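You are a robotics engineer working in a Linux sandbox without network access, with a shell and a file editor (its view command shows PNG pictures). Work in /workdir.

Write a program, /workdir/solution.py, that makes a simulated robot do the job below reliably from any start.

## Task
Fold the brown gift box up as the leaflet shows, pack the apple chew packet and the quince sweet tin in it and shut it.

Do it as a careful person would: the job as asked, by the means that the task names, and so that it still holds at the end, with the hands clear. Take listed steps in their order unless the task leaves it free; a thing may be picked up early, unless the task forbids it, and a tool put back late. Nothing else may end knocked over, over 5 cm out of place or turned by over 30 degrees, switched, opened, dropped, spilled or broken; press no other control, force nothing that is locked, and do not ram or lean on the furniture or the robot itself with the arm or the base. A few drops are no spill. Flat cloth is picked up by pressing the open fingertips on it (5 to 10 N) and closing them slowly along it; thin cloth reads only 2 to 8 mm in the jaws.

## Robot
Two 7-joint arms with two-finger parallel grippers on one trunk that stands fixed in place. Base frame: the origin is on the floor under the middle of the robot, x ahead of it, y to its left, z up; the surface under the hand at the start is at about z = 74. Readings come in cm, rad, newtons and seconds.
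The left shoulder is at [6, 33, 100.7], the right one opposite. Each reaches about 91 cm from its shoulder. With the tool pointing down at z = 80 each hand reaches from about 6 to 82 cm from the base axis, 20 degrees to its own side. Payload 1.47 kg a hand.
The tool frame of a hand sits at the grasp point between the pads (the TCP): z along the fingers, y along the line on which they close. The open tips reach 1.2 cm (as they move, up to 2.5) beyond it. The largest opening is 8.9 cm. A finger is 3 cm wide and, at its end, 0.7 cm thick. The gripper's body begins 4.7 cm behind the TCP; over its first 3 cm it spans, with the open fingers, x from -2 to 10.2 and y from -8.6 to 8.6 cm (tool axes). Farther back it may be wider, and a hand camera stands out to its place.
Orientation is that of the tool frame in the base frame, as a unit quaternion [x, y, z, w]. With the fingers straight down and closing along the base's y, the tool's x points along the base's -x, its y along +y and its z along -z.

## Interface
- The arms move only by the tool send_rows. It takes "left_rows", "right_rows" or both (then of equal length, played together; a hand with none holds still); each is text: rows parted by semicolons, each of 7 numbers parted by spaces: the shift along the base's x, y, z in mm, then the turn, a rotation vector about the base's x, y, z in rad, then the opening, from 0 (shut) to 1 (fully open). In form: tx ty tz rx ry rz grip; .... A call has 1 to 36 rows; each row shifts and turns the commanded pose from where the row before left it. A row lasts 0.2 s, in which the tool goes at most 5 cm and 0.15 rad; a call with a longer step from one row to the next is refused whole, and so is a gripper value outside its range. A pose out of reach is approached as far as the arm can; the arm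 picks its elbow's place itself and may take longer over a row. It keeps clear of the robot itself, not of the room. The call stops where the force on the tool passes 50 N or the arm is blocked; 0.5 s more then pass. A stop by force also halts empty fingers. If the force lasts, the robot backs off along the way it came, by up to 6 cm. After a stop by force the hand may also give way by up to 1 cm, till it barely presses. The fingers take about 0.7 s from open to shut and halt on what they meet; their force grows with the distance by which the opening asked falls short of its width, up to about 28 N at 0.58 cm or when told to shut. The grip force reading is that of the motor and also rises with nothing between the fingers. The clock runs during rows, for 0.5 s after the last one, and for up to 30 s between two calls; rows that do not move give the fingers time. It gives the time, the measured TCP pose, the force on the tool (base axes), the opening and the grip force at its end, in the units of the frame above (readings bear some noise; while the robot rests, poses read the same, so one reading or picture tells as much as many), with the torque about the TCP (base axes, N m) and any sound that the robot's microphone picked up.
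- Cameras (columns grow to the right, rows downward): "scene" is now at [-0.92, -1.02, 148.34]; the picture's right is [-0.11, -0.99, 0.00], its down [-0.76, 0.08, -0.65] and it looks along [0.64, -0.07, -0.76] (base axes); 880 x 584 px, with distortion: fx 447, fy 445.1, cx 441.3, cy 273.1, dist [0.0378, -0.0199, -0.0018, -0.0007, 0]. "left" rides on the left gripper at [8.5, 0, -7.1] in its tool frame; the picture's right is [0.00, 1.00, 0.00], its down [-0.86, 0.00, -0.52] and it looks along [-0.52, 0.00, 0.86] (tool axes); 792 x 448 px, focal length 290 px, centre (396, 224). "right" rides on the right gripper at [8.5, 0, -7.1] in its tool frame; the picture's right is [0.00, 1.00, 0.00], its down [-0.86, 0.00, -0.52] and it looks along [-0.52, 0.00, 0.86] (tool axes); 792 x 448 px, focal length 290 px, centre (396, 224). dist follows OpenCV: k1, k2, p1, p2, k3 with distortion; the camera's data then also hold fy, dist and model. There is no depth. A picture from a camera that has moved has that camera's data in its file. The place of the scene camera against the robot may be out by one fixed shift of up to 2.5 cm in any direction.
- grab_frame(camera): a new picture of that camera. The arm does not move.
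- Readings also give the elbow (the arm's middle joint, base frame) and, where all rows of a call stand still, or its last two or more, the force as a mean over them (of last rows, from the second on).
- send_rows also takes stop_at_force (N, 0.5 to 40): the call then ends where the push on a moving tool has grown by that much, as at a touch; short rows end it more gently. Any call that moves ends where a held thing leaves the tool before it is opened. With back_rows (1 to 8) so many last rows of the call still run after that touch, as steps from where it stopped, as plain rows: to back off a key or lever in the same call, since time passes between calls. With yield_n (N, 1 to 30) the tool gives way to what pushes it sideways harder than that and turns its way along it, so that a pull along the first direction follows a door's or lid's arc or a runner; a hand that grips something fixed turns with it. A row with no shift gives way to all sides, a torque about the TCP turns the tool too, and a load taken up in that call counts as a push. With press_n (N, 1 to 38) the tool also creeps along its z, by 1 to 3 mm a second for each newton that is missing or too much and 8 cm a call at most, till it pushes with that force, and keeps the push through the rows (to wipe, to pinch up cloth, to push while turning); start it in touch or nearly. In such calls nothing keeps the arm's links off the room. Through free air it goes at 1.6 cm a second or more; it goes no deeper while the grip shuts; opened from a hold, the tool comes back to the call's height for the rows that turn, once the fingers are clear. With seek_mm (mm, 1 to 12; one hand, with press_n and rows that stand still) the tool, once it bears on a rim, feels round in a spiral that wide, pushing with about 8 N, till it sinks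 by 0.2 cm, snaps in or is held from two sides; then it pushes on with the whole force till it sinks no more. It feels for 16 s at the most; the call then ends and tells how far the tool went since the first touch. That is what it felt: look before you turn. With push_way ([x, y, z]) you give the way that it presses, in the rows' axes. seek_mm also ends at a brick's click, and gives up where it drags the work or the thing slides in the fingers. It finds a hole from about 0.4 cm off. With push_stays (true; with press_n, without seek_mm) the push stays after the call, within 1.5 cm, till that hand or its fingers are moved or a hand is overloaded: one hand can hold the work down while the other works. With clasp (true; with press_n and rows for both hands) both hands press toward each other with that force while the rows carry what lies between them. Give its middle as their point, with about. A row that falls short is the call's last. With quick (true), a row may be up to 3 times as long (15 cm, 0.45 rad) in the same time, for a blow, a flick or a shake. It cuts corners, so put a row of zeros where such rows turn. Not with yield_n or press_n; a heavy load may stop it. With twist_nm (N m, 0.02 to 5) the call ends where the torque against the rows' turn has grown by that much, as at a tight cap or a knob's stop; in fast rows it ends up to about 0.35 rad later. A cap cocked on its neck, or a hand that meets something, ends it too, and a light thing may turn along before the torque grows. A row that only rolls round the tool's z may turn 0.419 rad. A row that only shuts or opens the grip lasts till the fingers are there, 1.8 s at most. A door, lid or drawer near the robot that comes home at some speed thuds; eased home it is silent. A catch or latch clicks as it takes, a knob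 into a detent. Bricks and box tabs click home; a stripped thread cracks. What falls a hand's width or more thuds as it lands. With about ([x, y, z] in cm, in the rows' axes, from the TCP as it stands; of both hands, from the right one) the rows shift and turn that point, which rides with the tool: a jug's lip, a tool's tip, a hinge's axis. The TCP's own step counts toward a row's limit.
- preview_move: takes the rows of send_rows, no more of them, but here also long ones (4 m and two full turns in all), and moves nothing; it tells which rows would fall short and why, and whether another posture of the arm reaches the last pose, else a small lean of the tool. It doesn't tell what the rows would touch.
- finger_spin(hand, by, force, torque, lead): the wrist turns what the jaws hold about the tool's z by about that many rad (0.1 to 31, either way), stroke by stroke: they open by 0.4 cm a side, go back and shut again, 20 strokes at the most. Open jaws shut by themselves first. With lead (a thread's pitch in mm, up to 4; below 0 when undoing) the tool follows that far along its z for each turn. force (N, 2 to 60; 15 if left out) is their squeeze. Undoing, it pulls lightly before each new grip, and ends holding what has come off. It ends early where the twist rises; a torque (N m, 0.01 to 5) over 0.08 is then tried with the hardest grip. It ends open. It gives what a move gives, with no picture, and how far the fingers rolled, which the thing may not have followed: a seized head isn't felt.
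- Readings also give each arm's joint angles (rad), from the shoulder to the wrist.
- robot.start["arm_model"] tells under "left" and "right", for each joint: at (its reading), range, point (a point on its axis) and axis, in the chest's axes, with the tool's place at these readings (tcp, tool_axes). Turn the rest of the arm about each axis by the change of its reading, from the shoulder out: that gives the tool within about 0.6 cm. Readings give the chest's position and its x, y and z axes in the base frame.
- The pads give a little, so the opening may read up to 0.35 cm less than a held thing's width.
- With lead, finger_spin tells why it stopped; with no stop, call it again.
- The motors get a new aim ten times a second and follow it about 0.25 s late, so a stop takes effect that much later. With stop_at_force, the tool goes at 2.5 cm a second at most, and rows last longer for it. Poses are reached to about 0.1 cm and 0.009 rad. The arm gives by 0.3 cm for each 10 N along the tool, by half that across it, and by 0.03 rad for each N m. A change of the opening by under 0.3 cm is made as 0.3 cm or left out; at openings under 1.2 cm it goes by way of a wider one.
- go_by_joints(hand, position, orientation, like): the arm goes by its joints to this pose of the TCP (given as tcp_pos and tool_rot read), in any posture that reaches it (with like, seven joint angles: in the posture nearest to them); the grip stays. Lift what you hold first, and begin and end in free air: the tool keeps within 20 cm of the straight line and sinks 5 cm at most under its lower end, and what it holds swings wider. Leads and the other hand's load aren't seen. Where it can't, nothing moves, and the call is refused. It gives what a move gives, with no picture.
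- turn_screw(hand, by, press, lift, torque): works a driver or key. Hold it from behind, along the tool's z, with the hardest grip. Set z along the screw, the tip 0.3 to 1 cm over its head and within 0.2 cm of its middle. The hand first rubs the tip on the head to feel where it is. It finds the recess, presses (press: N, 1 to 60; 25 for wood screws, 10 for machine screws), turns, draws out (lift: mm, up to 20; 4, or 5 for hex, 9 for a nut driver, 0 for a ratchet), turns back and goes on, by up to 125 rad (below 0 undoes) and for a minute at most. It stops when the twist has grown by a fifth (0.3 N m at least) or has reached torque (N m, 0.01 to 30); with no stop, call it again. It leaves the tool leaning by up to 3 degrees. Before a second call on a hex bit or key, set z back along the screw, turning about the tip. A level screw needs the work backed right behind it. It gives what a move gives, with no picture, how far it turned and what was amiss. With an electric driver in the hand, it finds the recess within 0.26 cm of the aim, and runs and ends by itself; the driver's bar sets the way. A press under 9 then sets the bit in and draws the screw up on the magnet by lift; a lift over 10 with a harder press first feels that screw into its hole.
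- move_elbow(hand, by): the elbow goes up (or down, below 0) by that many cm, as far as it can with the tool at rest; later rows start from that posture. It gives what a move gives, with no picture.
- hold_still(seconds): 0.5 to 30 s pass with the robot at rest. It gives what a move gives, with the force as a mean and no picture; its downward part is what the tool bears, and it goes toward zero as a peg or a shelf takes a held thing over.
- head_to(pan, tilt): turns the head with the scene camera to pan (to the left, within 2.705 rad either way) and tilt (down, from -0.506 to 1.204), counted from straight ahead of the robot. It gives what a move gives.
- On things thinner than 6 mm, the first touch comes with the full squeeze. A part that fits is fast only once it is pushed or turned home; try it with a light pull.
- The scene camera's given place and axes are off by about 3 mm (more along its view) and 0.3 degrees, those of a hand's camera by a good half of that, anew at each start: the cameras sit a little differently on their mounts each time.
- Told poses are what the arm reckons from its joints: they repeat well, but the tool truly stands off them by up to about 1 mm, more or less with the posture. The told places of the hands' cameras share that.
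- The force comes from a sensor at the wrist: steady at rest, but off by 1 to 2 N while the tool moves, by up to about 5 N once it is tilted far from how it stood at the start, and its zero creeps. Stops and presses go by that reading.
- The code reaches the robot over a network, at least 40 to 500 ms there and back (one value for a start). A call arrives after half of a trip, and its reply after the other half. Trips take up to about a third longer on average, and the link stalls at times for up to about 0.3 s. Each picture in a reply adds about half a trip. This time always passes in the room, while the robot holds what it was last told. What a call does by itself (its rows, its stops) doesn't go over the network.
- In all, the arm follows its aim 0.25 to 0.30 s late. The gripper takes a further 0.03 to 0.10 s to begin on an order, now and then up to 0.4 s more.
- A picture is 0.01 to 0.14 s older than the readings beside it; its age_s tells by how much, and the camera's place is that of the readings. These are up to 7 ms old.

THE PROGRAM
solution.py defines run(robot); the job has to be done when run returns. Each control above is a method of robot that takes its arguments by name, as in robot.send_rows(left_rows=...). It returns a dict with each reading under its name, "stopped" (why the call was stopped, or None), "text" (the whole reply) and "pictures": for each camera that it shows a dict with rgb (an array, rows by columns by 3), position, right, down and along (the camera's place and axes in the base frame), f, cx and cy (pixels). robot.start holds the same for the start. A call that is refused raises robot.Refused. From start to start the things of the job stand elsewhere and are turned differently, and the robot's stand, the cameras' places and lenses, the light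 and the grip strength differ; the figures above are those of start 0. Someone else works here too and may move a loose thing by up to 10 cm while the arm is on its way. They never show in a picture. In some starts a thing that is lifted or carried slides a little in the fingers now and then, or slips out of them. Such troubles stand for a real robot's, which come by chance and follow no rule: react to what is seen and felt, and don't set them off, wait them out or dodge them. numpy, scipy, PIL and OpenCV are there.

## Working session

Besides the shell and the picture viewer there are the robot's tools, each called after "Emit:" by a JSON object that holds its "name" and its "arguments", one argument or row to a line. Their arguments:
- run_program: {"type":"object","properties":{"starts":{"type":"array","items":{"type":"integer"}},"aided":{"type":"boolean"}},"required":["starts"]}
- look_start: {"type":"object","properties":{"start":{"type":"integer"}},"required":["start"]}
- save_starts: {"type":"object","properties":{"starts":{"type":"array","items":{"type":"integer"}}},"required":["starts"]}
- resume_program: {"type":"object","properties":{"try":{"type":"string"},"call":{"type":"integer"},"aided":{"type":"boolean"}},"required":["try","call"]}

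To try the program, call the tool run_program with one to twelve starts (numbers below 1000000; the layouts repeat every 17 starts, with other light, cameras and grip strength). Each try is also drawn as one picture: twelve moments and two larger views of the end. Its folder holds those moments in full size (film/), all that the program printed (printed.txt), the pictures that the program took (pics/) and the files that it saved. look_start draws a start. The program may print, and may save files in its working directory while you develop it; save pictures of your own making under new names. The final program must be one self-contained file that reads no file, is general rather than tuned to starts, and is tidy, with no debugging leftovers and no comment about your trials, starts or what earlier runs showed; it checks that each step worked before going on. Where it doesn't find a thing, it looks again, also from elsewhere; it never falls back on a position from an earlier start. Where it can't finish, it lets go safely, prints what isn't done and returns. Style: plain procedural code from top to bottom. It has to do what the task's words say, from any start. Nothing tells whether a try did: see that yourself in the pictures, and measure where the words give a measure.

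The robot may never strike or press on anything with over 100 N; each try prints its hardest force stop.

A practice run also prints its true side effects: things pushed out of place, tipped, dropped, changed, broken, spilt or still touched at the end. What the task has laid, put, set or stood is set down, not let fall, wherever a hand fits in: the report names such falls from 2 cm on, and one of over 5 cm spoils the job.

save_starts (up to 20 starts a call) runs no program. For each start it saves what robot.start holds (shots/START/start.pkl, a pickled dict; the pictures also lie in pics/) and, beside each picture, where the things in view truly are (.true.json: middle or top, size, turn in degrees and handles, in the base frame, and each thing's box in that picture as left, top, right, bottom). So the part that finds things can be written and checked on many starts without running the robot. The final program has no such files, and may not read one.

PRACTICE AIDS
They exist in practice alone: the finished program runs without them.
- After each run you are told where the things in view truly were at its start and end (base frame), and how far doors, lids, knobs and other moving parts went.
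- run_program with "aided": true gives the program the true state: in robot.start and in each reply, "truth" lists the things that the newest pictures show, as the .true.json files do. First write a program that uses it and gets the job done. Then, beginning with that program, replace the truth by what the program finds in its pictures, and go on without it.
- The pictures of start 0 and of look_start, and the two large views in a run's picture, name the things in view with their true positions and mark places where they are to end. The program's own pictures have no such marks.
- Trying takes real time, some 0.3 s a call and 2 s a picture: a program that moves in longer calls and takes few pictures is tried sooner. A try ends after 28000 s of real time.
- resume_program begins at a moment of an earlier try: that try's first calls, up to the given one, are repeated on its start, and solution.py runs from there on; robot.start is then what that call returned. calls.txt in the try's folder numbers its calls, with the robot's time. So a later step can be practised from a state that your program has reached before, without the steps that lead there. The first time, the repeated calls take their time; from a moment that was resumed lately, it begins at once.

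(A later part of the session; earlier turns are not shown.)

View /workdir/tmp/a.png

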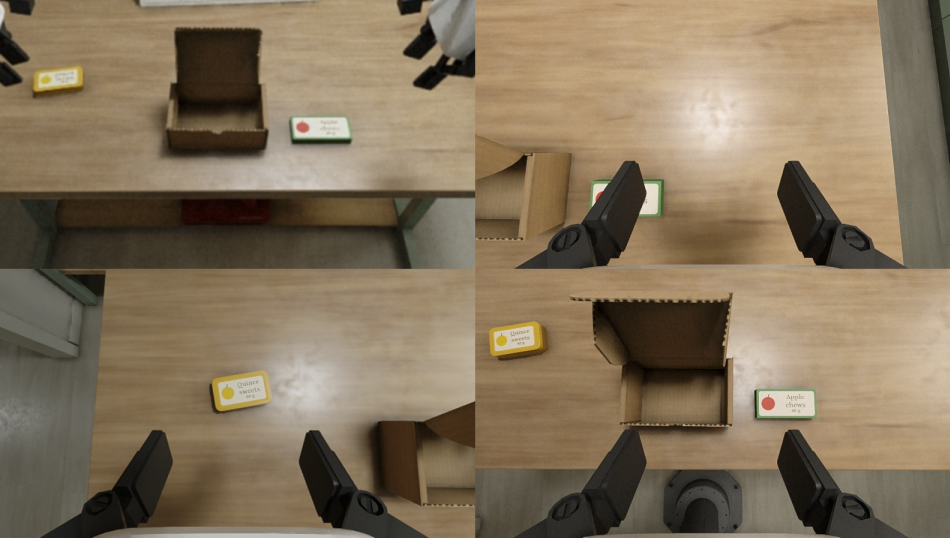

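```bash
cd /workdir && wc -l main.py && cat main.py | sed -n 1,420p
```

```text
1118 main.py
"""Fold the gift box, pack the packet and the tin in it, and shut it.

Lengths are in cm and angles in degrees. The box frame has its origin on the table under the middle of the
base panel, with u toward the lid, v to the left and z up. A pose is (position, rotation, opening).
Folded card springs back, so each crease is bent well beyond its angle and held there a while.
"""
import re

import cv2
import numpy as np
from scipy.spatial.transform import Rotation

X, Y, Z = np.eye(3)
HANDS = ('left', 'right')
SIDE = {'left': 1, 'right': -1}
OTHER = {'left': 'right', 'right': 'left'}
TABLE = 74.0
FULLY_OPEN = 8.88
CAMERA_PLACE = np.array([8.5, 0, -7.1])
CAMERA_AXES = np.array([[0, 1, 0], [-.8555, 0, -.5178], [-.5178, 0, .8555]])
WRIST_BENT_UP = [1.4, .6, -.7, 2.8, 0, -1, -.6]
FINGERTIP = np.array([[x * i, y * j, z] for x, y, z in ((1.5, .47, 0), (.8, 1.25, -.7))
                      for i in (1, -1) for j in (1, -1)])

CARD = .28
MID = CARD / 2
FRONT_CREASE = np.array([-5.41, 0, MID])
BACK_CREASE = np.array([5.41, 0, MID])
LID_CREASE = np.array([5.41, 0, 6.25])
LID_LENGTH = 10.51
SIDE_CREASE = 8.84

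GRID_X, GRID_Y = np.arange(30, 95, .1), np.arange(-60, 60, .1)
ITEM_HEIGHT = 1.8
ITEMS = {
    'apple chew packet': {'size': (11, 5.4), 'label': (10.2, 4.6), 'border': 'green', 'tints': (.12, .06, .02, -.02)},
    'quince sweet tin': {'size': (9.6, 5.6), 'label': (7.7, 4), 'border': 'yellow', 'tints': (.62, .47, .37, .3)}}

S = {}


# ---------------------------------------------------------------- geometry

def sin(degrees):
    return np.sin(np.radians(degrees))


def cos(degrees):
    return np.cos(np.radians(degrees))


def unit(vector):
    return np.asarray(vector, float) / np.linalg.norm(vector)


def rot(axis, degrees):
    return Rotation.from_rotvec(unit(axis) * np.radians(degrees)).as_matrix()


def heading(vector):
    return np.degrees(np.arctan2(vector[1], vector[0]))


def require(condition, complaint):
    if not condition:
        raise RuntimeError(complaint)


# ---------------------------------------------------------------- model of the box, and pictures

def blank_panels():
    """The flat blank: name -> (parent, outline in the box frame, of which the first side is the crease)."""
    def mirrored(half):
        return [(half[0][0], -half[0][1])] + half + [(u, -v) for u, v in half[:0:-1]]
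    panels = {
        'base': (None, mirrored([(-5.41, 8.84), (5.41, 8.84)])),
        'front': ('base', mirrored([(-5.41, -8.5), (-11.45, -8.5)])),
        'back': ('base', mirrored([(5.41, 8.5), (11.52, 8.5)])),
        'lid': ('back', mirrored([(11.52, 7.71), (22.03, 7.71)])),
        'flap': ('lid', mirrored([(22.03, 7.3), (25.6, 7.3), (27, 6.7), (27.6, 5.3)]))}
    ear = [(5.68, 8.5), (11.33, 8.5), (11.15, 11), (9.75, 13.5), (5.68, 13.5)]
    wing = [(11.78, 7.71), (21.5, 7.71), (19.7, 13), (16.3, 13), (14.8, 12), (13.4, 10.7), (12.3, 9.4)]
    for h, s in SIDE.items():
        for name, parent, outline in (
                ('front ear', 'front', [(-u, v) for u, v in ear]), ('back ear', 'back', ear), ('wing', 'lid', wing),
                ('outer', 'base', [(-5.55, 8.84), (5.55, 8.84), (5.55, 14.94), (-5.55, 14.94)]),
                ('top', h + ' outer', [(-5.2, 14.94), (5.2, 14.94), (5.2, 15.63), (-5.2, 15.63)]),
                ('inner', h + ' top', [(-4.8, 15.63), (4.8, 15.63), (4.8, 21.7), (-4.8, 21.7)])):
            panels[h + ' ' + name] = (parent, [(u, v * s) for u, v in outline])
    return panels


PANELS = blank_panels()


def folded_panels(angles):
    """Each panel's outline and the normal of its inner face (box frame), with the creases at these angles."""
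    frames, panels = {None: (np.eye(3), np.zeros(3))}, {}
    for name, (parent, outline) in PANELS.items():
        flat = np.array([(u, v, MID) for u, v in outline])
        a, b, c = flat[:3]
        T = rot((b - a) * np.cross(b - a, c - a)[2], angles.get(name, 0))
        R, p = frames[parent]
        R, p = frames[name] = R @ T, p + R @ (a - T @ a)
        panels[name] = flat @ R.T + p, R[:, 2]
    return panels


def visible_edges(angles, eye, names):
    """Points on those edges of the named panels that this eye sees, and the edges' directions (box frame)."""
    panels = folded_panels(angles)
    points, ways, lifts = [], [], []
    for name in names:
        corners, normal = panels[name]
        creases = [panels[n][0][:2] for n, (parent, _) in PANELS.items() if parent == name]
        for i, (a, b) in enumerate(zip(corners, np.roll(corners, -1, 0))):
            if any(np.linalg.norm(np.cross([a - c, b - c], unit(d - c))) < .05 for c, d in creases):
                continue
            if i == 0 and abs(angles.get(name, 0)) < 20:
                continue
            way, lift = unit(b - a), MID * np.sign((eye - a) @ normal) * normal
            n = int(np.ceil(np.linalg.norm(b - a) / .5))
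            points += [a + (b - a) * (k + .5) / n for k in range(n)]
            ways += [way] * n
            lifts += [lift] * n
    points, ways, lifts = np.reshape([points, ways, lifts], (3, -1, 3))
    rays = (eye - points) / np.linalg.norm(eye - points, axis=1, keepdims=True)
    seen = np.ones(len(points), bool)
    for corners, _ in panels.values():
        sides = np.roll(corners, -1, 0) - corners
        normal = unit(np.cross(sides[0], sides[1]))
        t = (corners[0] - points) @ normal / (rays @ normal + 1e-9)
        inside = np.cross(sides, (points + t[:, None] * rays)[:, None] - corners) @ normal > 0
        seen &= ~(inside.all(1) & (t > .3))
    return (points + lifts)[seen], ways[seen]


def project(pic, points):
    axes = np.array([pic['right'], pic['down'], pic['along']])
    x, y, z = np.moveaxis((points - pic['position']) @ axes.T, -1, 0)
    x, y = x / np.maximum(z, 1), y / np.maximum(z, 1)
    k1, k2, p1, p2, k3 = pic.get('dist', np.zeros(5))
    r2 = np.minimum(x * x + y * y, 3)
    gain = 1 + r2 * (k1 + r2 * (k2 + r2 * k3))
    x, y = x * gain + 2 * p1 * x * y + p2 * (r2 + 2 * x * x), y * gain + 2 * p2 * x * y + p1 * (r2 + 2 * y * y)
    return np.stack([x * pic['f'] + pic['cx'], y * pic.get('fy', pic['f']) + pic['cy']], -1).astype(np.float32)


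def edge_maps(pic):
    """For eight directions, how far each pixel of card or wood stands out as an edge; zero on all else."""
    log = np.log(pic['rgb'].astype(np.float32) + 10)
    warmth = cv2.GaussianBlur(log[..., 0] - log[..., 2], (0, 0), 1.2)
    brown = cv2.erode((warmth > .5 * np.quantile(warmth, .8)).astype(np.uint8), np.ones((5, 5)))
    y, x = np.mgrid[-7:8, -7:8]
    maps = []
    for a in np.arange(8) * 22.5:
        along, across = x * cos(a) + y * sin(a), y * cos(a) - x * sin(a)
        step = cv2.filter2D(log, -1, across * np.exp(-across ** 2 / 1.6 - along ** 2 / 10))
        plain = sample = step[::4, ::4][brown[::4, ::4] > 0]
        for _ in range(4):
            whiten = np.linalg.cholesky(np.linalg.inv(np.cov(plain.T) + 1e-6 * np.eye(3))).astype(np.float32)
            size = np.linalg.norm(sample @ whiten, axis=1)
            plain = sample[size <= np.quantile(size, .75)]
        size = np.linalg.norm(step @ whiten, axis=2)
        edge = size / (size + 6) * brown
        level = cv2.GaussianBlur(edge, (0, 0), 6) / (cv2.GaussianBlur(np.float32(brown), (0, 0), 6) + 1e-3)
        maps.append((edge - level) * brown)
    return np.array(maps)


def edge_support(pic, points, ways, shifts, blur):
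    """How well the picture bears out these edges (base frame), for each shift of them; blur is in cm."""
    if not len(points):
        return np.zeros(len(shifts))
    if 'edges' not in pic:
        pic['edges'] = {0: edge_maps(pic)}
    if blur not in pic['edges']:
        sigma = max(.8, blur * pic['f'] / np.linalg.norm(points.mean(0) - pic['position']))
        pic['edges'][blur] = np.vstack([cv2.GaussianBlur(m, (0, 0), sigma) for m in pic['edges'][0]])
    dx, dy = (project(pic, points + .25 * ways) - project(pic, points - .25 * ways)).T
    direction = np.round(np.degrees(np.arctan2(dy, dx)) / 22.5) % 8
    x, y = np.moveaxis(project(pic, points + shifts[:, None]), -1, 0)
    rows = len(pic['rgb'])
    y = np.where((y > 0) & (y < rows - 1), y + direction * rows, -9).astype(np.float32)
    return cv2.remap(pic['edges'][blur], x.copy(), y, cv2.INTER_LINEAR) @ np.minimum(np.hypot(dx, dy), 2.5) / 2.5


def lineage(name):
    return [name] + lineage(PANELS[name][0]) if name else []


def fit_box(pic, C, R, span, turn, axes=(X, Y)):
    """The box's origin and axes, within span (along the axes) and turn of those given, and their support."""
    angles = S['angles']
    steady = [name for name in PANELS if all(angles.get(n, 0) in (0, 90) for n in lineage(name))]
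    for step in (.6, .2, .06):
        points, ways = visible_edges(angles, R.T @ (pic['position'] - C), PANELS if step > .5 else steady)
        ticks = [np.arange(-round(span / step), round(span / step) + 1) * step] * 2
        ticks += [np.arange(-3, 4) * step * 2] * (len(axes) - 2)
        shifts = np.stack(np.meshgrid(*ticks), -1).reshape(-1, len(axes)) @ np.array(axes)
        turns = [rot(Z, i * step * 3) @ R for i in range(-round(turn / step / 3), round(turn / step / 3) + 1)]
        support = np.array([edge_support(pic, C + points @ T.T, ways @ T.T, shifts, step / 2) for T in turns])
        i, j = np.unravel_index(support.argmax(), support.shape)
        C, R, span, turn = C + shifts[j], turns[i], 1.4 * step, 4 * step
    return C, R, support.max() + panel_support(pic, C, R, angles, PANELS)


def panel_support(pic, C, R, angles, names):
    points, ways = visible_edges(angles, R.T @ (pic['position'] - C), names)
    return edge_support(pic, C + points @ R.T, ways @ R.T, np.zeros((1, 3)), .2)[0]


def fit_crease(pic, C, R, name):
    """The angle of one crease; where the picture leaves it in doubt, angles near the expected one win."""
    moving = [n for n in PANELS if name in lineage(n)]
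    trials = np.arange(-41 if name == 'lid' else -11, 97 if name in ('lid', 'back') else 131, 2)
    support = np.array([panel_support(pic, C, R, {**S['angles'], name: a}, moving) for a in trials])
    likely = np.exp(-((trials - S['angles'][name]) / 20) ** 2)
    return trials[(support * (1 + .4 * likely) + 1.5 * likely).argmax()]


def lid_is_shut(pic):
    """Whether the thin frame that is printed on the lid shows just where it does on a shut box."""
    u, v = np.meshgrid(np.arange(-5.3, 5.35, .1), np.arange(-5.5, 5.6, .2), indexing='ij')
    pixels = project(pic, S['C'] + np.dstack([u, v, np.full_like(u, LID_CREASE[2] + MID)]) @ S['R'].T)
    shade = np.log(cv2.remap(pic['rgb'], pixels, None, cv2.INTER_CUBIC).mean((1, 2)) + 1)
    line = np.minimum(shade[:-8], shade[8:]) - shade[4:-4]
    return min(line[:11].max(), line[-11:].max()) > .03


def overhead(pic, z):
    """The picture's log colours on the level plane at height z: rows along x, columns along y, 1 mm apart."""
    x, y = np.meshgrid(GRID_X, GRID_Y, indexing='ij')
    log = cv2.GaussianBlur(np.log(pic['rgb'].astype(np.float32) + 10), (0, 0), .7)
    pixels = project(pic, np.dstack([x, y, np.full_like(x, z)]))
    return cv2.remap(log, pixels, None, cv2.INTER_LINEAR, borderValue=(np.nan,) * 3)


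def table_edge(pics):
    """The x at which the grey floor gives way to the wood."""
    plane = np.hstack([overhead(pic, TABLE)[:, abs(GRID_Y) < 45] for pic in pics])
    warmth = 2 * plane[..., 0] - plane[..., 2]
    rise = np.nan_to_num(np.clip(warmth[6:] - warmth[:-6], -.3, .3)).mean(1)
    rise = np.convolve(rise, np.hanning(9), 'same')
    return GRID_X[3 + rise[GRID_X[3:-3] < 56].argmax()]


def find_item(pic, name, level):
    """The middle and heading of an item that lies at this level, from its label or else its outline; or None."""
    item = ITEMS[name]
    red, green, blue = np.moveaxis(np.nan_to_num(overhead(pic, level + ITEM_HEIGHT)), -1, 0)
    tint = green - red if item['border'] == 'green' else (green - blue - .6 * (red - green)) * (red > green)
    shapes = []
    for least in item['tints']:
        coloured = np.uint8(tint > least)
        blobs = cv2.findContours(cv2.dilate(coloured, np.ones((5, 5))), cv2.RETR_EXTERNAL, cv2.CHAIN_APPROX_SIMPLE)
        for hull in map(cv2.convexHull, blobs[0]):
            if 4000 < cv2.contourArea(hull) < 13000:
                inside = cv2.erode(cv2.fillConvexPoly(np.zeros_like(coloured), hull, 1), np.ones((7, 7)))
                label = cv2.morphologyEx(inside & (1 - coloured), cv2.MORPH_OPEN, np.ones((3, 3)))
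                holes = cv2.findContours(label, cv2.RETR_EXTERNAL, cv2.CHAIN_APPROX_SIMPLE)[0]
                shapes += [(hole, item['label'], 0) for hole in holes]
                if label.sum() < .2 * inside.sum():
                    shapes.append((hull, np.add(item['size'], .7), .03))
    best, found = .16, None
    for outline, size, handicap in shapes:
        corners = cv2.boxPoints(cv2.minAreaRect(outline))[:, ::-1] / 10 + [GRID_X[0], GRID_Y[0]]
        short, long = sorted(np.diff(corners[:3], axis=0), key=np.linalg.norm)
        misfit = np.abs(np.linalg.norm([long, short], axis=1) / size - 1).max() + handicap
        if misfit < best:
            best, found = misfit, (np.array([*corners.mean(0), level]), heading(long))
    return found


# ---------------------------------------------------------------- poses

def tool(camera_heading, lean=0, lean_heading=0):
    """Fingers down with the camera on that heading; then the hand leans over toward lean_heading."""
    return rot([-sin(lean_heading), cos(lean_heading), 0], lean) @ rot(Z, camera_heading) @ np.diag([1., -1, -1])


def side_tool(hand, lean):
    """The hand leans out to its own side, with the jaws closing along u."""
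    return tool(-90 * SIDE[hand], lean, 90 * SIDE[hand])


def tip_reach(opening):
    """How far the fingertips stand beyond the TCP."""
    return np.sqrt(5.5 ** 2 - (opening / 2 - .9) ** 2) - 3.01


def in_base(point):
    return S['C'] + S['R'] @ point


def tips_at(point, R, opening=0):
    """The pose with the middle of the fingertips at this point; point and R are in the box frame."""
    return in_base(point - R[:, 2] * tip_reach(opening)), S['R'] @ R, opening


def pushing(crease, flat, upright, radius, angle, R):
    """Shut fingertips just behind a panel that points along flat at 0 degrees and along upright at 90."""
    normal = upright * cos(angle) - flat * sin(angle)
    point = crease + radius * (flat * cos(angle) + upright * sin(angle))
    return tips_at(point - normal * ((FINGERTIP @ R.T @ normal).max() + MID), R)


def camera_over(eye, target, up=X):
    along = unit(np.subtract(target, eye))
    right = unit(np.cross(along, up))
    R = Rotation.from_matrix(np.stack([right, np.cross(along, right), along], 1) @ CAMERA_AXES).as_matrix()
    return eye - R @ CAMERA_PLACE, R, FULLY_OPEN


def shifted(pose, u=0, v=0, z=0):
    return pose[0] + S['R'] @ [u, v, z], pose[1], pose[2]


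def drawn_back(pose, distance):
    return pose[0] - distance * pose[1][:, 2], pose[1], pose[2]


def opened(pose, opening):
    return pose[0], pose[1], opening


def turned(pose, point, axis, degrees):
    """The pose turned about a line that is given in the box frame."""
    T, point = rot(S['R'] @ axis, degrees), in_base(point)
    return point + T @ (pose[0] - point), T @ pose[1], pose[2]


# ---------------------------------------------------------------- moving the hands

def call(control, **arguments):
    reply = getattr(S['robot'], control)(**arguments)
    S['readings'].update(reply)
    S['clicks'] += str(reply.get('heard')).count('click')
    return reply


def wait(seconds):
    call('hold_still', seconds=seconds)


def width(hand):
    return S['readings'][hand + '_width']


def here(hand):
    return S['aim'][hand]


def take_reading_as_aim(hand):
    R = Rotation.from_quat(S['readings'][hand + '_tool_rot']).as_matrix()
    S['aim'][hand] = np.array(S['readings'][hand + '_tcp_pos'], float), R, here(hand)[2]


def go(hand, *poses, step=4.0, turn=.13, **options):
    """Go straight from pose to pose, by step cm and turn rad a row at most. Tells whether a touch ended it."""
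    S['holds'].setdefault(hand, None)
    aims = [here(hand)]
    for p, R, opening in poses:
        p0, R0, _ = aims[-1]
        twist = Rotation.from_matrix(R @ R0.T).as_rotvec()
        n = int(np.ceil(max(1, np.linalg.norm(p - p0) / step - 1e-3, np.linalg.norm(twist) / turn - 1e-3)))
        aims += [(p0 + (p - p0) * t, Rotation.from_rotvec(twist * t).as_matrix() @ R0, opening)
                 for t in np.arange(1, n + 1) / n]
    batch, rest = aims[:37], aims[37:]
    rows = [(*(b[0] - a[0]) * 10, *Rotation.from_matrix(b[1] @ a[1].T).as_rotvec(), np.clip(b[2] / FULLY_OPEN, 0, 1))
            for a, b in zip(batch, batch[1:])]
    options[hand + '_rows'] = ';'.join(' '.join('%.5f' % x for x in row) for row in rows)
    reply = call('send_rows', **options)
    S['aim'][hand] = batch[-1]
    fell_short = any('out of reach' in key for key in reply)
    if reply['stopped'] or fell_short:
        take_reading_as_aim(hand)
    if reply['stopped'] and 'left the tool' in reply['stopped']:
        row = re.search(r'row (\d+)', reply['stopped'])
        rest = aims[int(row.group(1)):] if row else aims[-1:]
    elif reply['stopped']:
        require('stop_at_force' in options, 'the %s hand was stopped' % hand)
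        return True
    elif fell_short:
        require(np.linalg.norm(here(hand)[0] - batch[-1][0]) < 1.5, 'the %s hand could not reach' % hand)
    return bool(rest) and go(hand, *rest, step=step + .01, turn=turn + .001, **options)


def swing_and_twist(hand, R):
    """The tool's lean, as a rotation vector, and its camera's heading within the range of the last joint."""
    axis = np.cross(R[:, 2], Z)
    swing = axis / max(np.linalg.norm(axis), 1e-9) * np.arccos(np.clip(-R[2, 2], -1, 1))
    middle = -40 * SIDE[hand]
    return swing, (heading(Rotation.from_rotvec(-swing).as_matrix() @ R[:, 0]) - middle + 180) % 360 - 180 + middle


def travel(hand, *poses, **options):
    """Like go, for free air: the tool turns the way round that the last joint allows."""
    way = [here(hand)]
    for p, R, opening in poses:
        p0, (swing0, twist0), (swing, twist) = way[-1][0], swing_and_twist(hand, way[-1][1]), swing_and_twist(hand, R)
        n = 1 + int(np.hypot(twist - twist0, np.degrees(np.linalg.norm(swing - swing0))) / 21)
        for t in np.arange(1, n + 1) / n:
            lean = Rotation.from_rotvec(swing0 + (swing - swing0) * t).as_matrix()
            way.append((p0 + (p - p0) * t, lean @ tool(twist0 + (twist - twist0) * t), opening))
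    go(hand, *way[1:], **options)
    take_reading_as_aim(hand)


def go_by_joints(hand, pose, like=None):
    """Go by the joints, by default into the plain posture with the elbow over the line from shoulder to hand."""
    p, R, _ = pose
    s = SIDE[hand]
    shoulder = -s * np.arctan2(p[1] - 33 * s, p[0] - 6)
    plain = [float(shoulder), -.2, 0, 2.2, 0, 1.2, float(shoulder + s * np.radians(swing_and_twist(hand, R)[1]))]
    call('go_by_joints', hand=hand, position=p.tolist(), orientation=Rotation.from_matrix(R).as_quat().tolist(),
         like=like or plain)
    S['holds'].setdefault(hand, None)
    take_reading_as_aim(hand)
```

```bash
cd /workdir && sed -n 420,800p main.py
```

```text
def grip(hand, opening):
    go(hand, opened(here(hand), opening))


def press(hand, force):
    """Press straight down; the push stays until the hand is moved again."""
    go(hand, *[here(hand)] * 3, press_n=force, push_way=[0, 0, -1], push_stays=True)
    take_reading_as_aim(hand)
    S['pressing'].add(hand)


def unload(hand):
    if hand in S['pressing']:
        S['pressing'].remove(hand)
        travel(hand, shifted(here(hand), z=2.6), step=.7)


def park(hand):
    pose = np.array([48., 30 * SIDE[hand], 98]), side_tool(hand, 20), here(hand)[2]
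    travel(hand, pose)
    try:
        go_by_joints(hand, pose)
    except S['robot'].Refused:
        print('The %s arm keeps its posture.' % hand)
    del S['holds'][hand]


def release(hand):
    """Let go of whatever the hand holds, back out along the fingers and park."""
    if hand not in S['holds']:
        return
    held, S['holds'][hand] = S['holds'][hand], None
    if held == 'item':
        go(hand, shifted(here(hand), z=TABLE + 2.5 - here(hand)[0][2]), step=.3, stop_at_force=4)
    if held in ('front', 'side', 'item'):
        grip(hand, max(width(hand) + .8, 3.4 if held == 'front' else 2.4))
    unload(hand)
    if here(hand)[0][2] < TABLE + 22:
        go(hand, drawn_back(here(hand), 8), step=2.5)
    park(hand)


# ---------------------------------------------------------------- looking

def picture(camera):
    pic = dict(call('grab_frame', camera=camera)['pictures'][camera])
    if camera == 'scene':
        T, shift = S['scene error']
        pic.update({axis: T @ pic[axis] for axis in ('right', 'down', 'along')}, position=T @ pic['position'] + shift)
    return pic


def locate(expected=None, camera='scene'):
    """Measure the box's pose and the creases whose expected angles are given. Tells whether the box had moved."""
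    S['angles'].update(expected or {})
    pic = picture(camera)
    C, R, support = fit_box(pic, S['C'], S['R'], 1.8, 4)
    far = fit_box(pic, S['C'], S['R'], 13, 20)
    if far[2] > 1.3 * support:
        C, R, support = far
    require(support > 30, 'the box is not to be seen')
    for name in expected or {}:
        S['angles'][name] = fit_crease(pic, C, R, name)
    shift, turn = C - S['C'], heading(S['R'].T @ R[:, 0])
    gain = .5 if np.linalg.norm(shift) < .5 and abs(turn) < 2 else 1
    S['C'], S['R'] = S['C'] + gain * shift, rot(Z, gain * turn) @ S['R']
    return np.linalg.norm(shift) > 1 or abs(turn) > 4


def search_box():
    """Find the box, with a hand's camera where the scene camera fails."""
    for camera in ('scene',) + HANDS:
        if camera != 'scene':
            travel(camera, camera_over([52, 14 * SIDE[camera], 116], [55, 5 * SIDE[camera], TABLE]))
        try:
            return locate(camera=camera)
        except RuntimeError:
            require(camera != HANDS[-1], 'the box is not to be found')
        finally:
            release(camera)


def approach(hand, *poses):
    """Travel up to the box, and make sure that it still stands where it did."""
    travel(hand, *poses)
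    require(not locate(), 'the box has been moved')


def survey():
    """Find the blank and the table's edge, and work out the scene camera's error."""
    call('head_to', pan=0, tilt=.93)
    for x, z in ((55, 110), (59, 115), (51, 106)):
        for hand in sorted(HANDS, key=lambda h: here(h)[0][1] * SIDE[h]):
            go_by_joints(hand, camera_over([x, 17 * SIDE[hand], z], [x + 2, 10 * SIDE[hand], TABLE]))
        pics = [picture(hand) for hand in HANDS]
        S['C'], S['R'], support = max((fit_box(pic, np.array([x, 0, TABLE]), np.eye(3), 17, 40) for pic in pics),
                                      key=lambda fit: fit[2])
        if support > 70:
            break
    require(support > 70, 'the flat box is not to be found')
    S['edge'] = table_edge(pics)
    S['home'] = np.array([max(54, S['edge'] + 7), 0, TABLE])
    S['sightings'] = {name: find_item(pics[0], name, TABLE) or find_item(pics[1], name, TABLE) for name in ITEMS}
    release('left')

    # Half a turn of the wrist reverses the hand camera's own error, so two such views average it out.
    S['scene error'], pairs = (np.eye(3), np.zeros(3)), []
    spot = np.array([min(S['C'][0], 55), np.clip(S['C'][1], -8, 3), TABLE + 23])
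    for camera_heading in (124, -56):
        travel('right', (spot, tool(camera_heading), FULLY_OPEN))
        near, scene = picture('right'), picture('scene')
        C, R, near_support = fit_box(near, S['C'], S['R'], 3, 5)
        c, r, support = fit_box(scene, C, R, 3.6, 2, (scene['right'], scene['down'], scene['along']))
        require(min(near_support, support) > 50, 'the flat box has been moved')
        pairs.append((*C, *c, heading(R[:, 0]), heading(r[:, 0])))
    mean = np.mean(pairs, 0)
    T = rot(Z, mean[6] - mean[7])
    S['C'], S['R'], S['scene error'] = mean[:3], rot(Z, mean[6]), (T, mean[:3] - T @ mean[3:6])


# ---------------------------------------------------------------- holding the box

def front_jaws(hand, angle, radius, low, high):
    """Jaws over the front wall's plane at this angle, with the pads at low and high off that plane."""
    T = rot(Y, angle - 90)
    point = FRONT_CREASE + [0, 3.6 * SIDE[hand], 0] + T @ [(low + high) / 2, 0, radius]
    return tips_at(point, T @ side_tool(hand, 25), high - low)


def settle_front(hand, angle):
    """Lower the pinched front wall until its crease meets the table, which tells where the crease is."""
    S['holds'][hand], S['angles']['front'] = 'front', angle
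    require(.12 < width(hand) < .65, 'the front wall is not in the jaws')
    touched = go(hand, shifted(here(hand), z=-1.2), step=.06, stop_at_force=3)
    u, _, z = S['R'].T @ (here(hand)[0] - in_base(FRONT_CREASE))
    if touched:
        S['C'] = in_base(X * np.clip(u + z * cos(angle) / sin(angle), -.5, .5))
        go(hand, shifted(here(hand), z=.12))


def hold_front(hand):
    if S['holds'].get(hand) == 'front':
        return
    release(hand)
    locate({'front': S['angles']['front']})
    plane = max(S['angles']['front'], 45)
    slant = sin(plane - S['angles']['front'])
    radius = 2.8 if plane > 55 else 3.6
    low = min(-6.1 * slant - .65, -1.7)
    wide = front_jaws(hand, plane, radius, low, low + 3.4)
    approach(hand, drawn_back(wide, 9))
    go(hand, drawn_back(wide, 4), wide, step=2)
    near = front_jaws(hand, plane, radius, -6.1 * slant - MID - .45, -radius * slant + MID + .45)
    shut = shifted(front_jaws(hand, plane, radius, 0, 0), z=.4)
    go(hand, near, near, near, ((2 * near[0] + shut[0]) / 3, shut[1], 0), shut, shut, step=.7)
    settle_front(hand, plane)


def bend_front(hand, angle):
    start = S['angles']['front']
    turns = np.linspace(0, angle - start, 2 + int(abs(angle - start) / 6))[1:]
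    go(hand, *[turned(here(hand), FRONT_CREASE + .1 * Z, Y, turn) for turn in turns])
    S['angles']['front'] = angle


def carry_home(hand):
    p, R, opening = here(hand)
    go(hand, (S['home'] + S['R'].T @ (p - S['C']), S['R'].T @ R, opening), step=1.5, turn=.05)
    S['C'], S['R'] = S['home'], np.eye(3)
    require(width(hand) > .12, 'the box has slipped out of the jaws')


def hold_flat_side(hand):
    """Press on the side wall while it still lies flat."""
    if S['holds'].get(hand) != 'flat':
        release(hand)
        pose = tips_at([0, 17.3 * SIDE[hand], CARD + 1.07], side_tool(hand, 40), 6)
        approach(hand, shifted(pose, z=8))
        go(hand, shifted(pose, z=.4))
        press(hand, 20)
        S['holds'][hand] = 'flat'


def astride(hand, height, opening, out=0):
    """Fingers on both faces of a side wall, leaning so that the palm is over the wall's top at this height."""
    R = tool(180, 38, 180)
    palm = np.array([-3, (SIDE_CREASE + MID + out - opening / 2) * SIDE[hand], height])
    return in_base(palm - R @ [1.8, 0, -4.7]), S['R'] @ R, opening


def hold_side(hand):
    if S['holds'].get(hand) != 'side':
        release(hand)
        pose = astride(hand, 8.2, 3.5, 1.25)
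        approach(hand, drawn_back(pose, 9))
        go(hand, pose, step=2.5)
        pinch_side(hand)


def pinch_side(hand):
    """Shut the jaws on the doubled side wall; its tabs may have to scrape over the floor first."""
    S['holds'][hand] = 'side'
    for _ in range(5):
        grip(hand, 0)
        if width(hand) > 1.3:
            wait(2.5)
        if width(hand) <= 1.3:
            break
        grip(hand, width(hand) + .5)
    require(.7 < width(hand) <= 1.3, 'the %s side wall is not doubled' % hand)


def bring_home():
    """Look for the box, and carry it back if it stands far from the place of work."""
    search_box()
    if S['angles'] and (np.linalg.norm(S['C'] - S['home']) > 2.5 or abs(heading(S['R'][:, 0])) > 6):
        hand = 'left' if S['C'][1] > 0 else 'right'
        (hold_side if S['angles'].get(hand + ' top') == 90 else hold_front)(hand)
        carry_home(hand)
        release(hand)


# ---------------------------------------------------------------- front and back wall

def drag_to_edge(hand):
    """Slide the blank, by pressing on it, until its front wall overhangs the table's edge."""
    pose = tips_at([.5, 0, CARD + .31], tool(0, 12), 7.5)
    approach(hand, shifted(pose, z=8))
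    go(hand, shifted(pose, z=.4))
    press(hand, 9)
    for _ in range(6):
        locate()
        shift = [S['edge'] + 7.5, 3.6, TABLE] - in_base(3.6 * Y)
        if abs(shift[0]) < .45 and abs(shift[1]) < 2.5:
            return press(hand, 15)
        p, R, opening = here(hand)
        go(hand, (p + shift + .4 * unit(shift), S['R'].T @ R, opening),
           step=1, turn=.04, press_n=9, push_way=[0, 0, -1])
        take_reading_as_aim(hand)
        S['C'], S['R'] = S['C'] + .8 * shift, rot(Z, .6 * heading(S['R'][:, 0]))
    raise RuntimeError('the blank did not follow the hand')


def raise_front():
    """Fork the overhanging front wall, lift it, and carry the blank back onto the table by it."""
    if not S['angles']:
        drag_to_edge('right')
        way = [front_jaws('left', 45, r * cos(45 - a), -r * sin(45 - a) - MID, 4 - r * sin(45 - a) - MID)
               for a, r in np.linspace([-26, 5], [45, 4.2], 9)]
        go_by_joints('left', shifted(way[0], -1, 4, 10), like=WRIST_BENT_UP)
        go('left', shifted(way[0], -3, 0, 1))
        go('left', way[0], step=1.5)
        go('left', *way[1:])
        S['angles']['front'] = 45
        shut = front_jaws('left', 45, 3, 0, 0)
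        go('left', *[front_jaws('left', 45, r, -MID, gap - MID) for r, gap in ((3.8, 3), (3.3, 2), *[(3, 1.2)] * 3)],
           shut, shut)
        S['holds']['left'] = 'front'
        release('right')
        go('left', shifted(here('left'), z=.4))
        settle_front('left', 45)
    hold_front('left')
    carry_home('left')
    bend_front('left', 69)
    wait(3)
    bend_front('left', 45)
    release('left')
    locate({'front': 36})
    require(S['angles']['front'] > 20, 'the front wall has not come up')


def raise_back():
    """Tip the lid off the table by pressing the front wall down, get a finger under it and swing it up."""
    R = side_tool('right', 60)
    under = tips_at([17.3, -10.4, 2.5], R)
    travel('right', shifted(under, 0, -8, 10), shifted(under, 0, -6, 1))
    tipping = [tips_at([-3.91 - 4.3 * cos(a), 2, .33 + 4.3 * sin(a)], tool(180), 5) for a in (48, 36, 24, 12, 0)]
    approach('left', shifted(tipping[0], z=5))
    go('left', *tipping, step=1)
    go('right', under)
    go('left', *tipping[::-1], shifted(tipping[0], z=3), step=1)
    on_base = tips_at([.3, 2, CARD + .63], tool(180, 25, 180), 5)
    travel('left', shifted(on_base, z=7), shifted(on_base, z=3.5))
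    go('left', shifted(on_base, z=.2), step=.7)
    press('left', 18)
    way = [pushing(BACK_CREASE - 10.4 * Y, X, Z, 12.3, a, R) for a in np.linspace(22, 102, 19)]
    go('right', *way)
    wait(2)
    go('right', *way[:2:-1], shifted(way[3], v=-7))
    release('left')
    locate({'back': 46, 'front': 28})
    require(S['angles']['back'] > 30, 'the back wall has not come up')


def crease_front():
    hold_front('left')
    carry_home('left')
    bend_front('left', 128)
    wait(6)
    bend_front('left', 78)
    release('left')
    locate({'front': 74})
    require(S['angles']['front'] > 62, 'the front wall does not stay up')


def crease_back():
    """Push the lid far over the base, nearer and nearer to the back wall so that the lid's crease is spared."""
    hold_flat_side('left')
    keys = np.array([(42, 12, 9.6, 0), (80, 11, 9.6, 0), (112, 9.5, 9.6, 35), (120, 9, 6.8, 35), (130, 7.3, 6.8, 35),
                     (148, 7, 6.8, 25)])
    way = []
    for angle in (*range(35, 112, 7), *range(112, 149, 4)):
        radius, v, pitch = [np.interp(angle, keys[:, 0], column) for column in keys.T[1:]]
        way.append(pushing(BACK_CREASE - v * Y, X, Z, radius, angle, rot(Y, pitch) @ side_tool('right', 60)))
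    travel('right', shifted(way[0], 0, -8, 2))
    go('right', shifted(way[0], v=-3), *way)
    wait(7)
    go('right', *way[:4:-1], shifted(way[5], v=-8))
    locate({'back': 82, 'front': 74})
    require(S['angles']['back'] > 69, 'the back wall does not stay up')


# ---------------------------------------------------------------- ears and side walls

def push_flap_in(hand, way):
    """Swing an ear or a wing along this way, hold it there, and back out until it no longer follows."""
    s = SIDE[hand]
    travel(hand, shifted(way[0], 0, 7 * s, 2))
    go(hand, *way, step=2)
    wait(5)
    go(hand, *way[-2:7:-1], shifted(way[8], v=3 * s), shifted(way[8], 0, 12 * s, 2), step=2)


def fold_ears(hand):
    s = SIDE[hand]
    release(hand)
    hold_flat_side(OTHER[hand])
    for end in (-1, 1):
        crease = np.array([5.7 * end, 8.495 * s, 2.2])
        push_flap_in(hand, [pushing(crease, Y * s, -X * end, radius, angle, side_tool(hand, 60))
                            for angle, radius in np.linspace([-20, 4.3], [145, 3.8], 15)])
    ears = {hand + ' front ear': 82, hand + ' back ear': 82}
    locate({'back': 80, 'front': 72, **ears})
    require(all(S['angles'][ear] > 60 for ear in ears), 'the %s ears do not stay in' % hand)


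def side_jaws(hand, inner, lean, opening):
    """The inner fingertip's pad at this place (out, up), the other one farther out and lower."""
    out, up = np.add(inner, opening / 2 * np.array([cos(lean), -sin(lean)]))
    return tips_at([-.8, out * SIDE[hand], up], tool(180, lean, 90 * SIDE[hand]), opening)


def scooping(hand, angle, lean, opening):
    """The inner finger under the side wall, which stands straight at this angle."""
    crease, along, normal = np.array([[SIDE_CREASE, MID], [cos(angle), sin(angle)], [sin(angle), -cos(angle)]])
    back, up = np.array([[sin(lean), cos(lean)], [-cos(lean), sin(lean)]])
    if angle < 90 - lean:
        return side_jaws(hand, crease + 12.75 * along - 2.3 * back - 1.4 * up, lean, opening)
    depth = max(0, -.47 * up @ normal, -(1.25 * up + .7 * back) @ normal)
    return side_jaws(hand, crease + 10.5 * along + (depth + MID) * normal, lean, opening)


def rolling(hand, angle, outer_height, radius, lean=None):
    """One finger outside the upright outer wall, the other on the inner wall, rolled over by this angle."""
    top = min(.6 * angle, 90)
    crease = np.array([SIDE_CREASE - .685 * sin(top), MID + 6.1 + .685 * cos(top)])
    inner = crease + radius * np.array([-sin(angle), cos(angle)]) + MID * np.array([cos(angle), sin(angle)])
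    out, up = [SIDE_CREASE + MID, MID + outer_height] - inner
    return side_jaws(hand, inner, lean or heading([out, -up]), np.hypot(out, up))


def roll_side_over(hand):
    """The other hand tips the box so that a finger gets under the side wall, which then goes up and over the ears."""
    s, other = SIDE[hand], OTHER[hand]
    level = here(other)
    under = tips_at([-.8, 19.2 * s, 1.1], tool(180, 48, 90 * s))
    travel(hand, shifted(under, 0, 7 * s, 10), shifted(under, 0, 5 * s, .5))
    go(other, turned(level, -11 * s * Y, X, 11 * s), turn=.04)
    go(hand, under, step=2)
```

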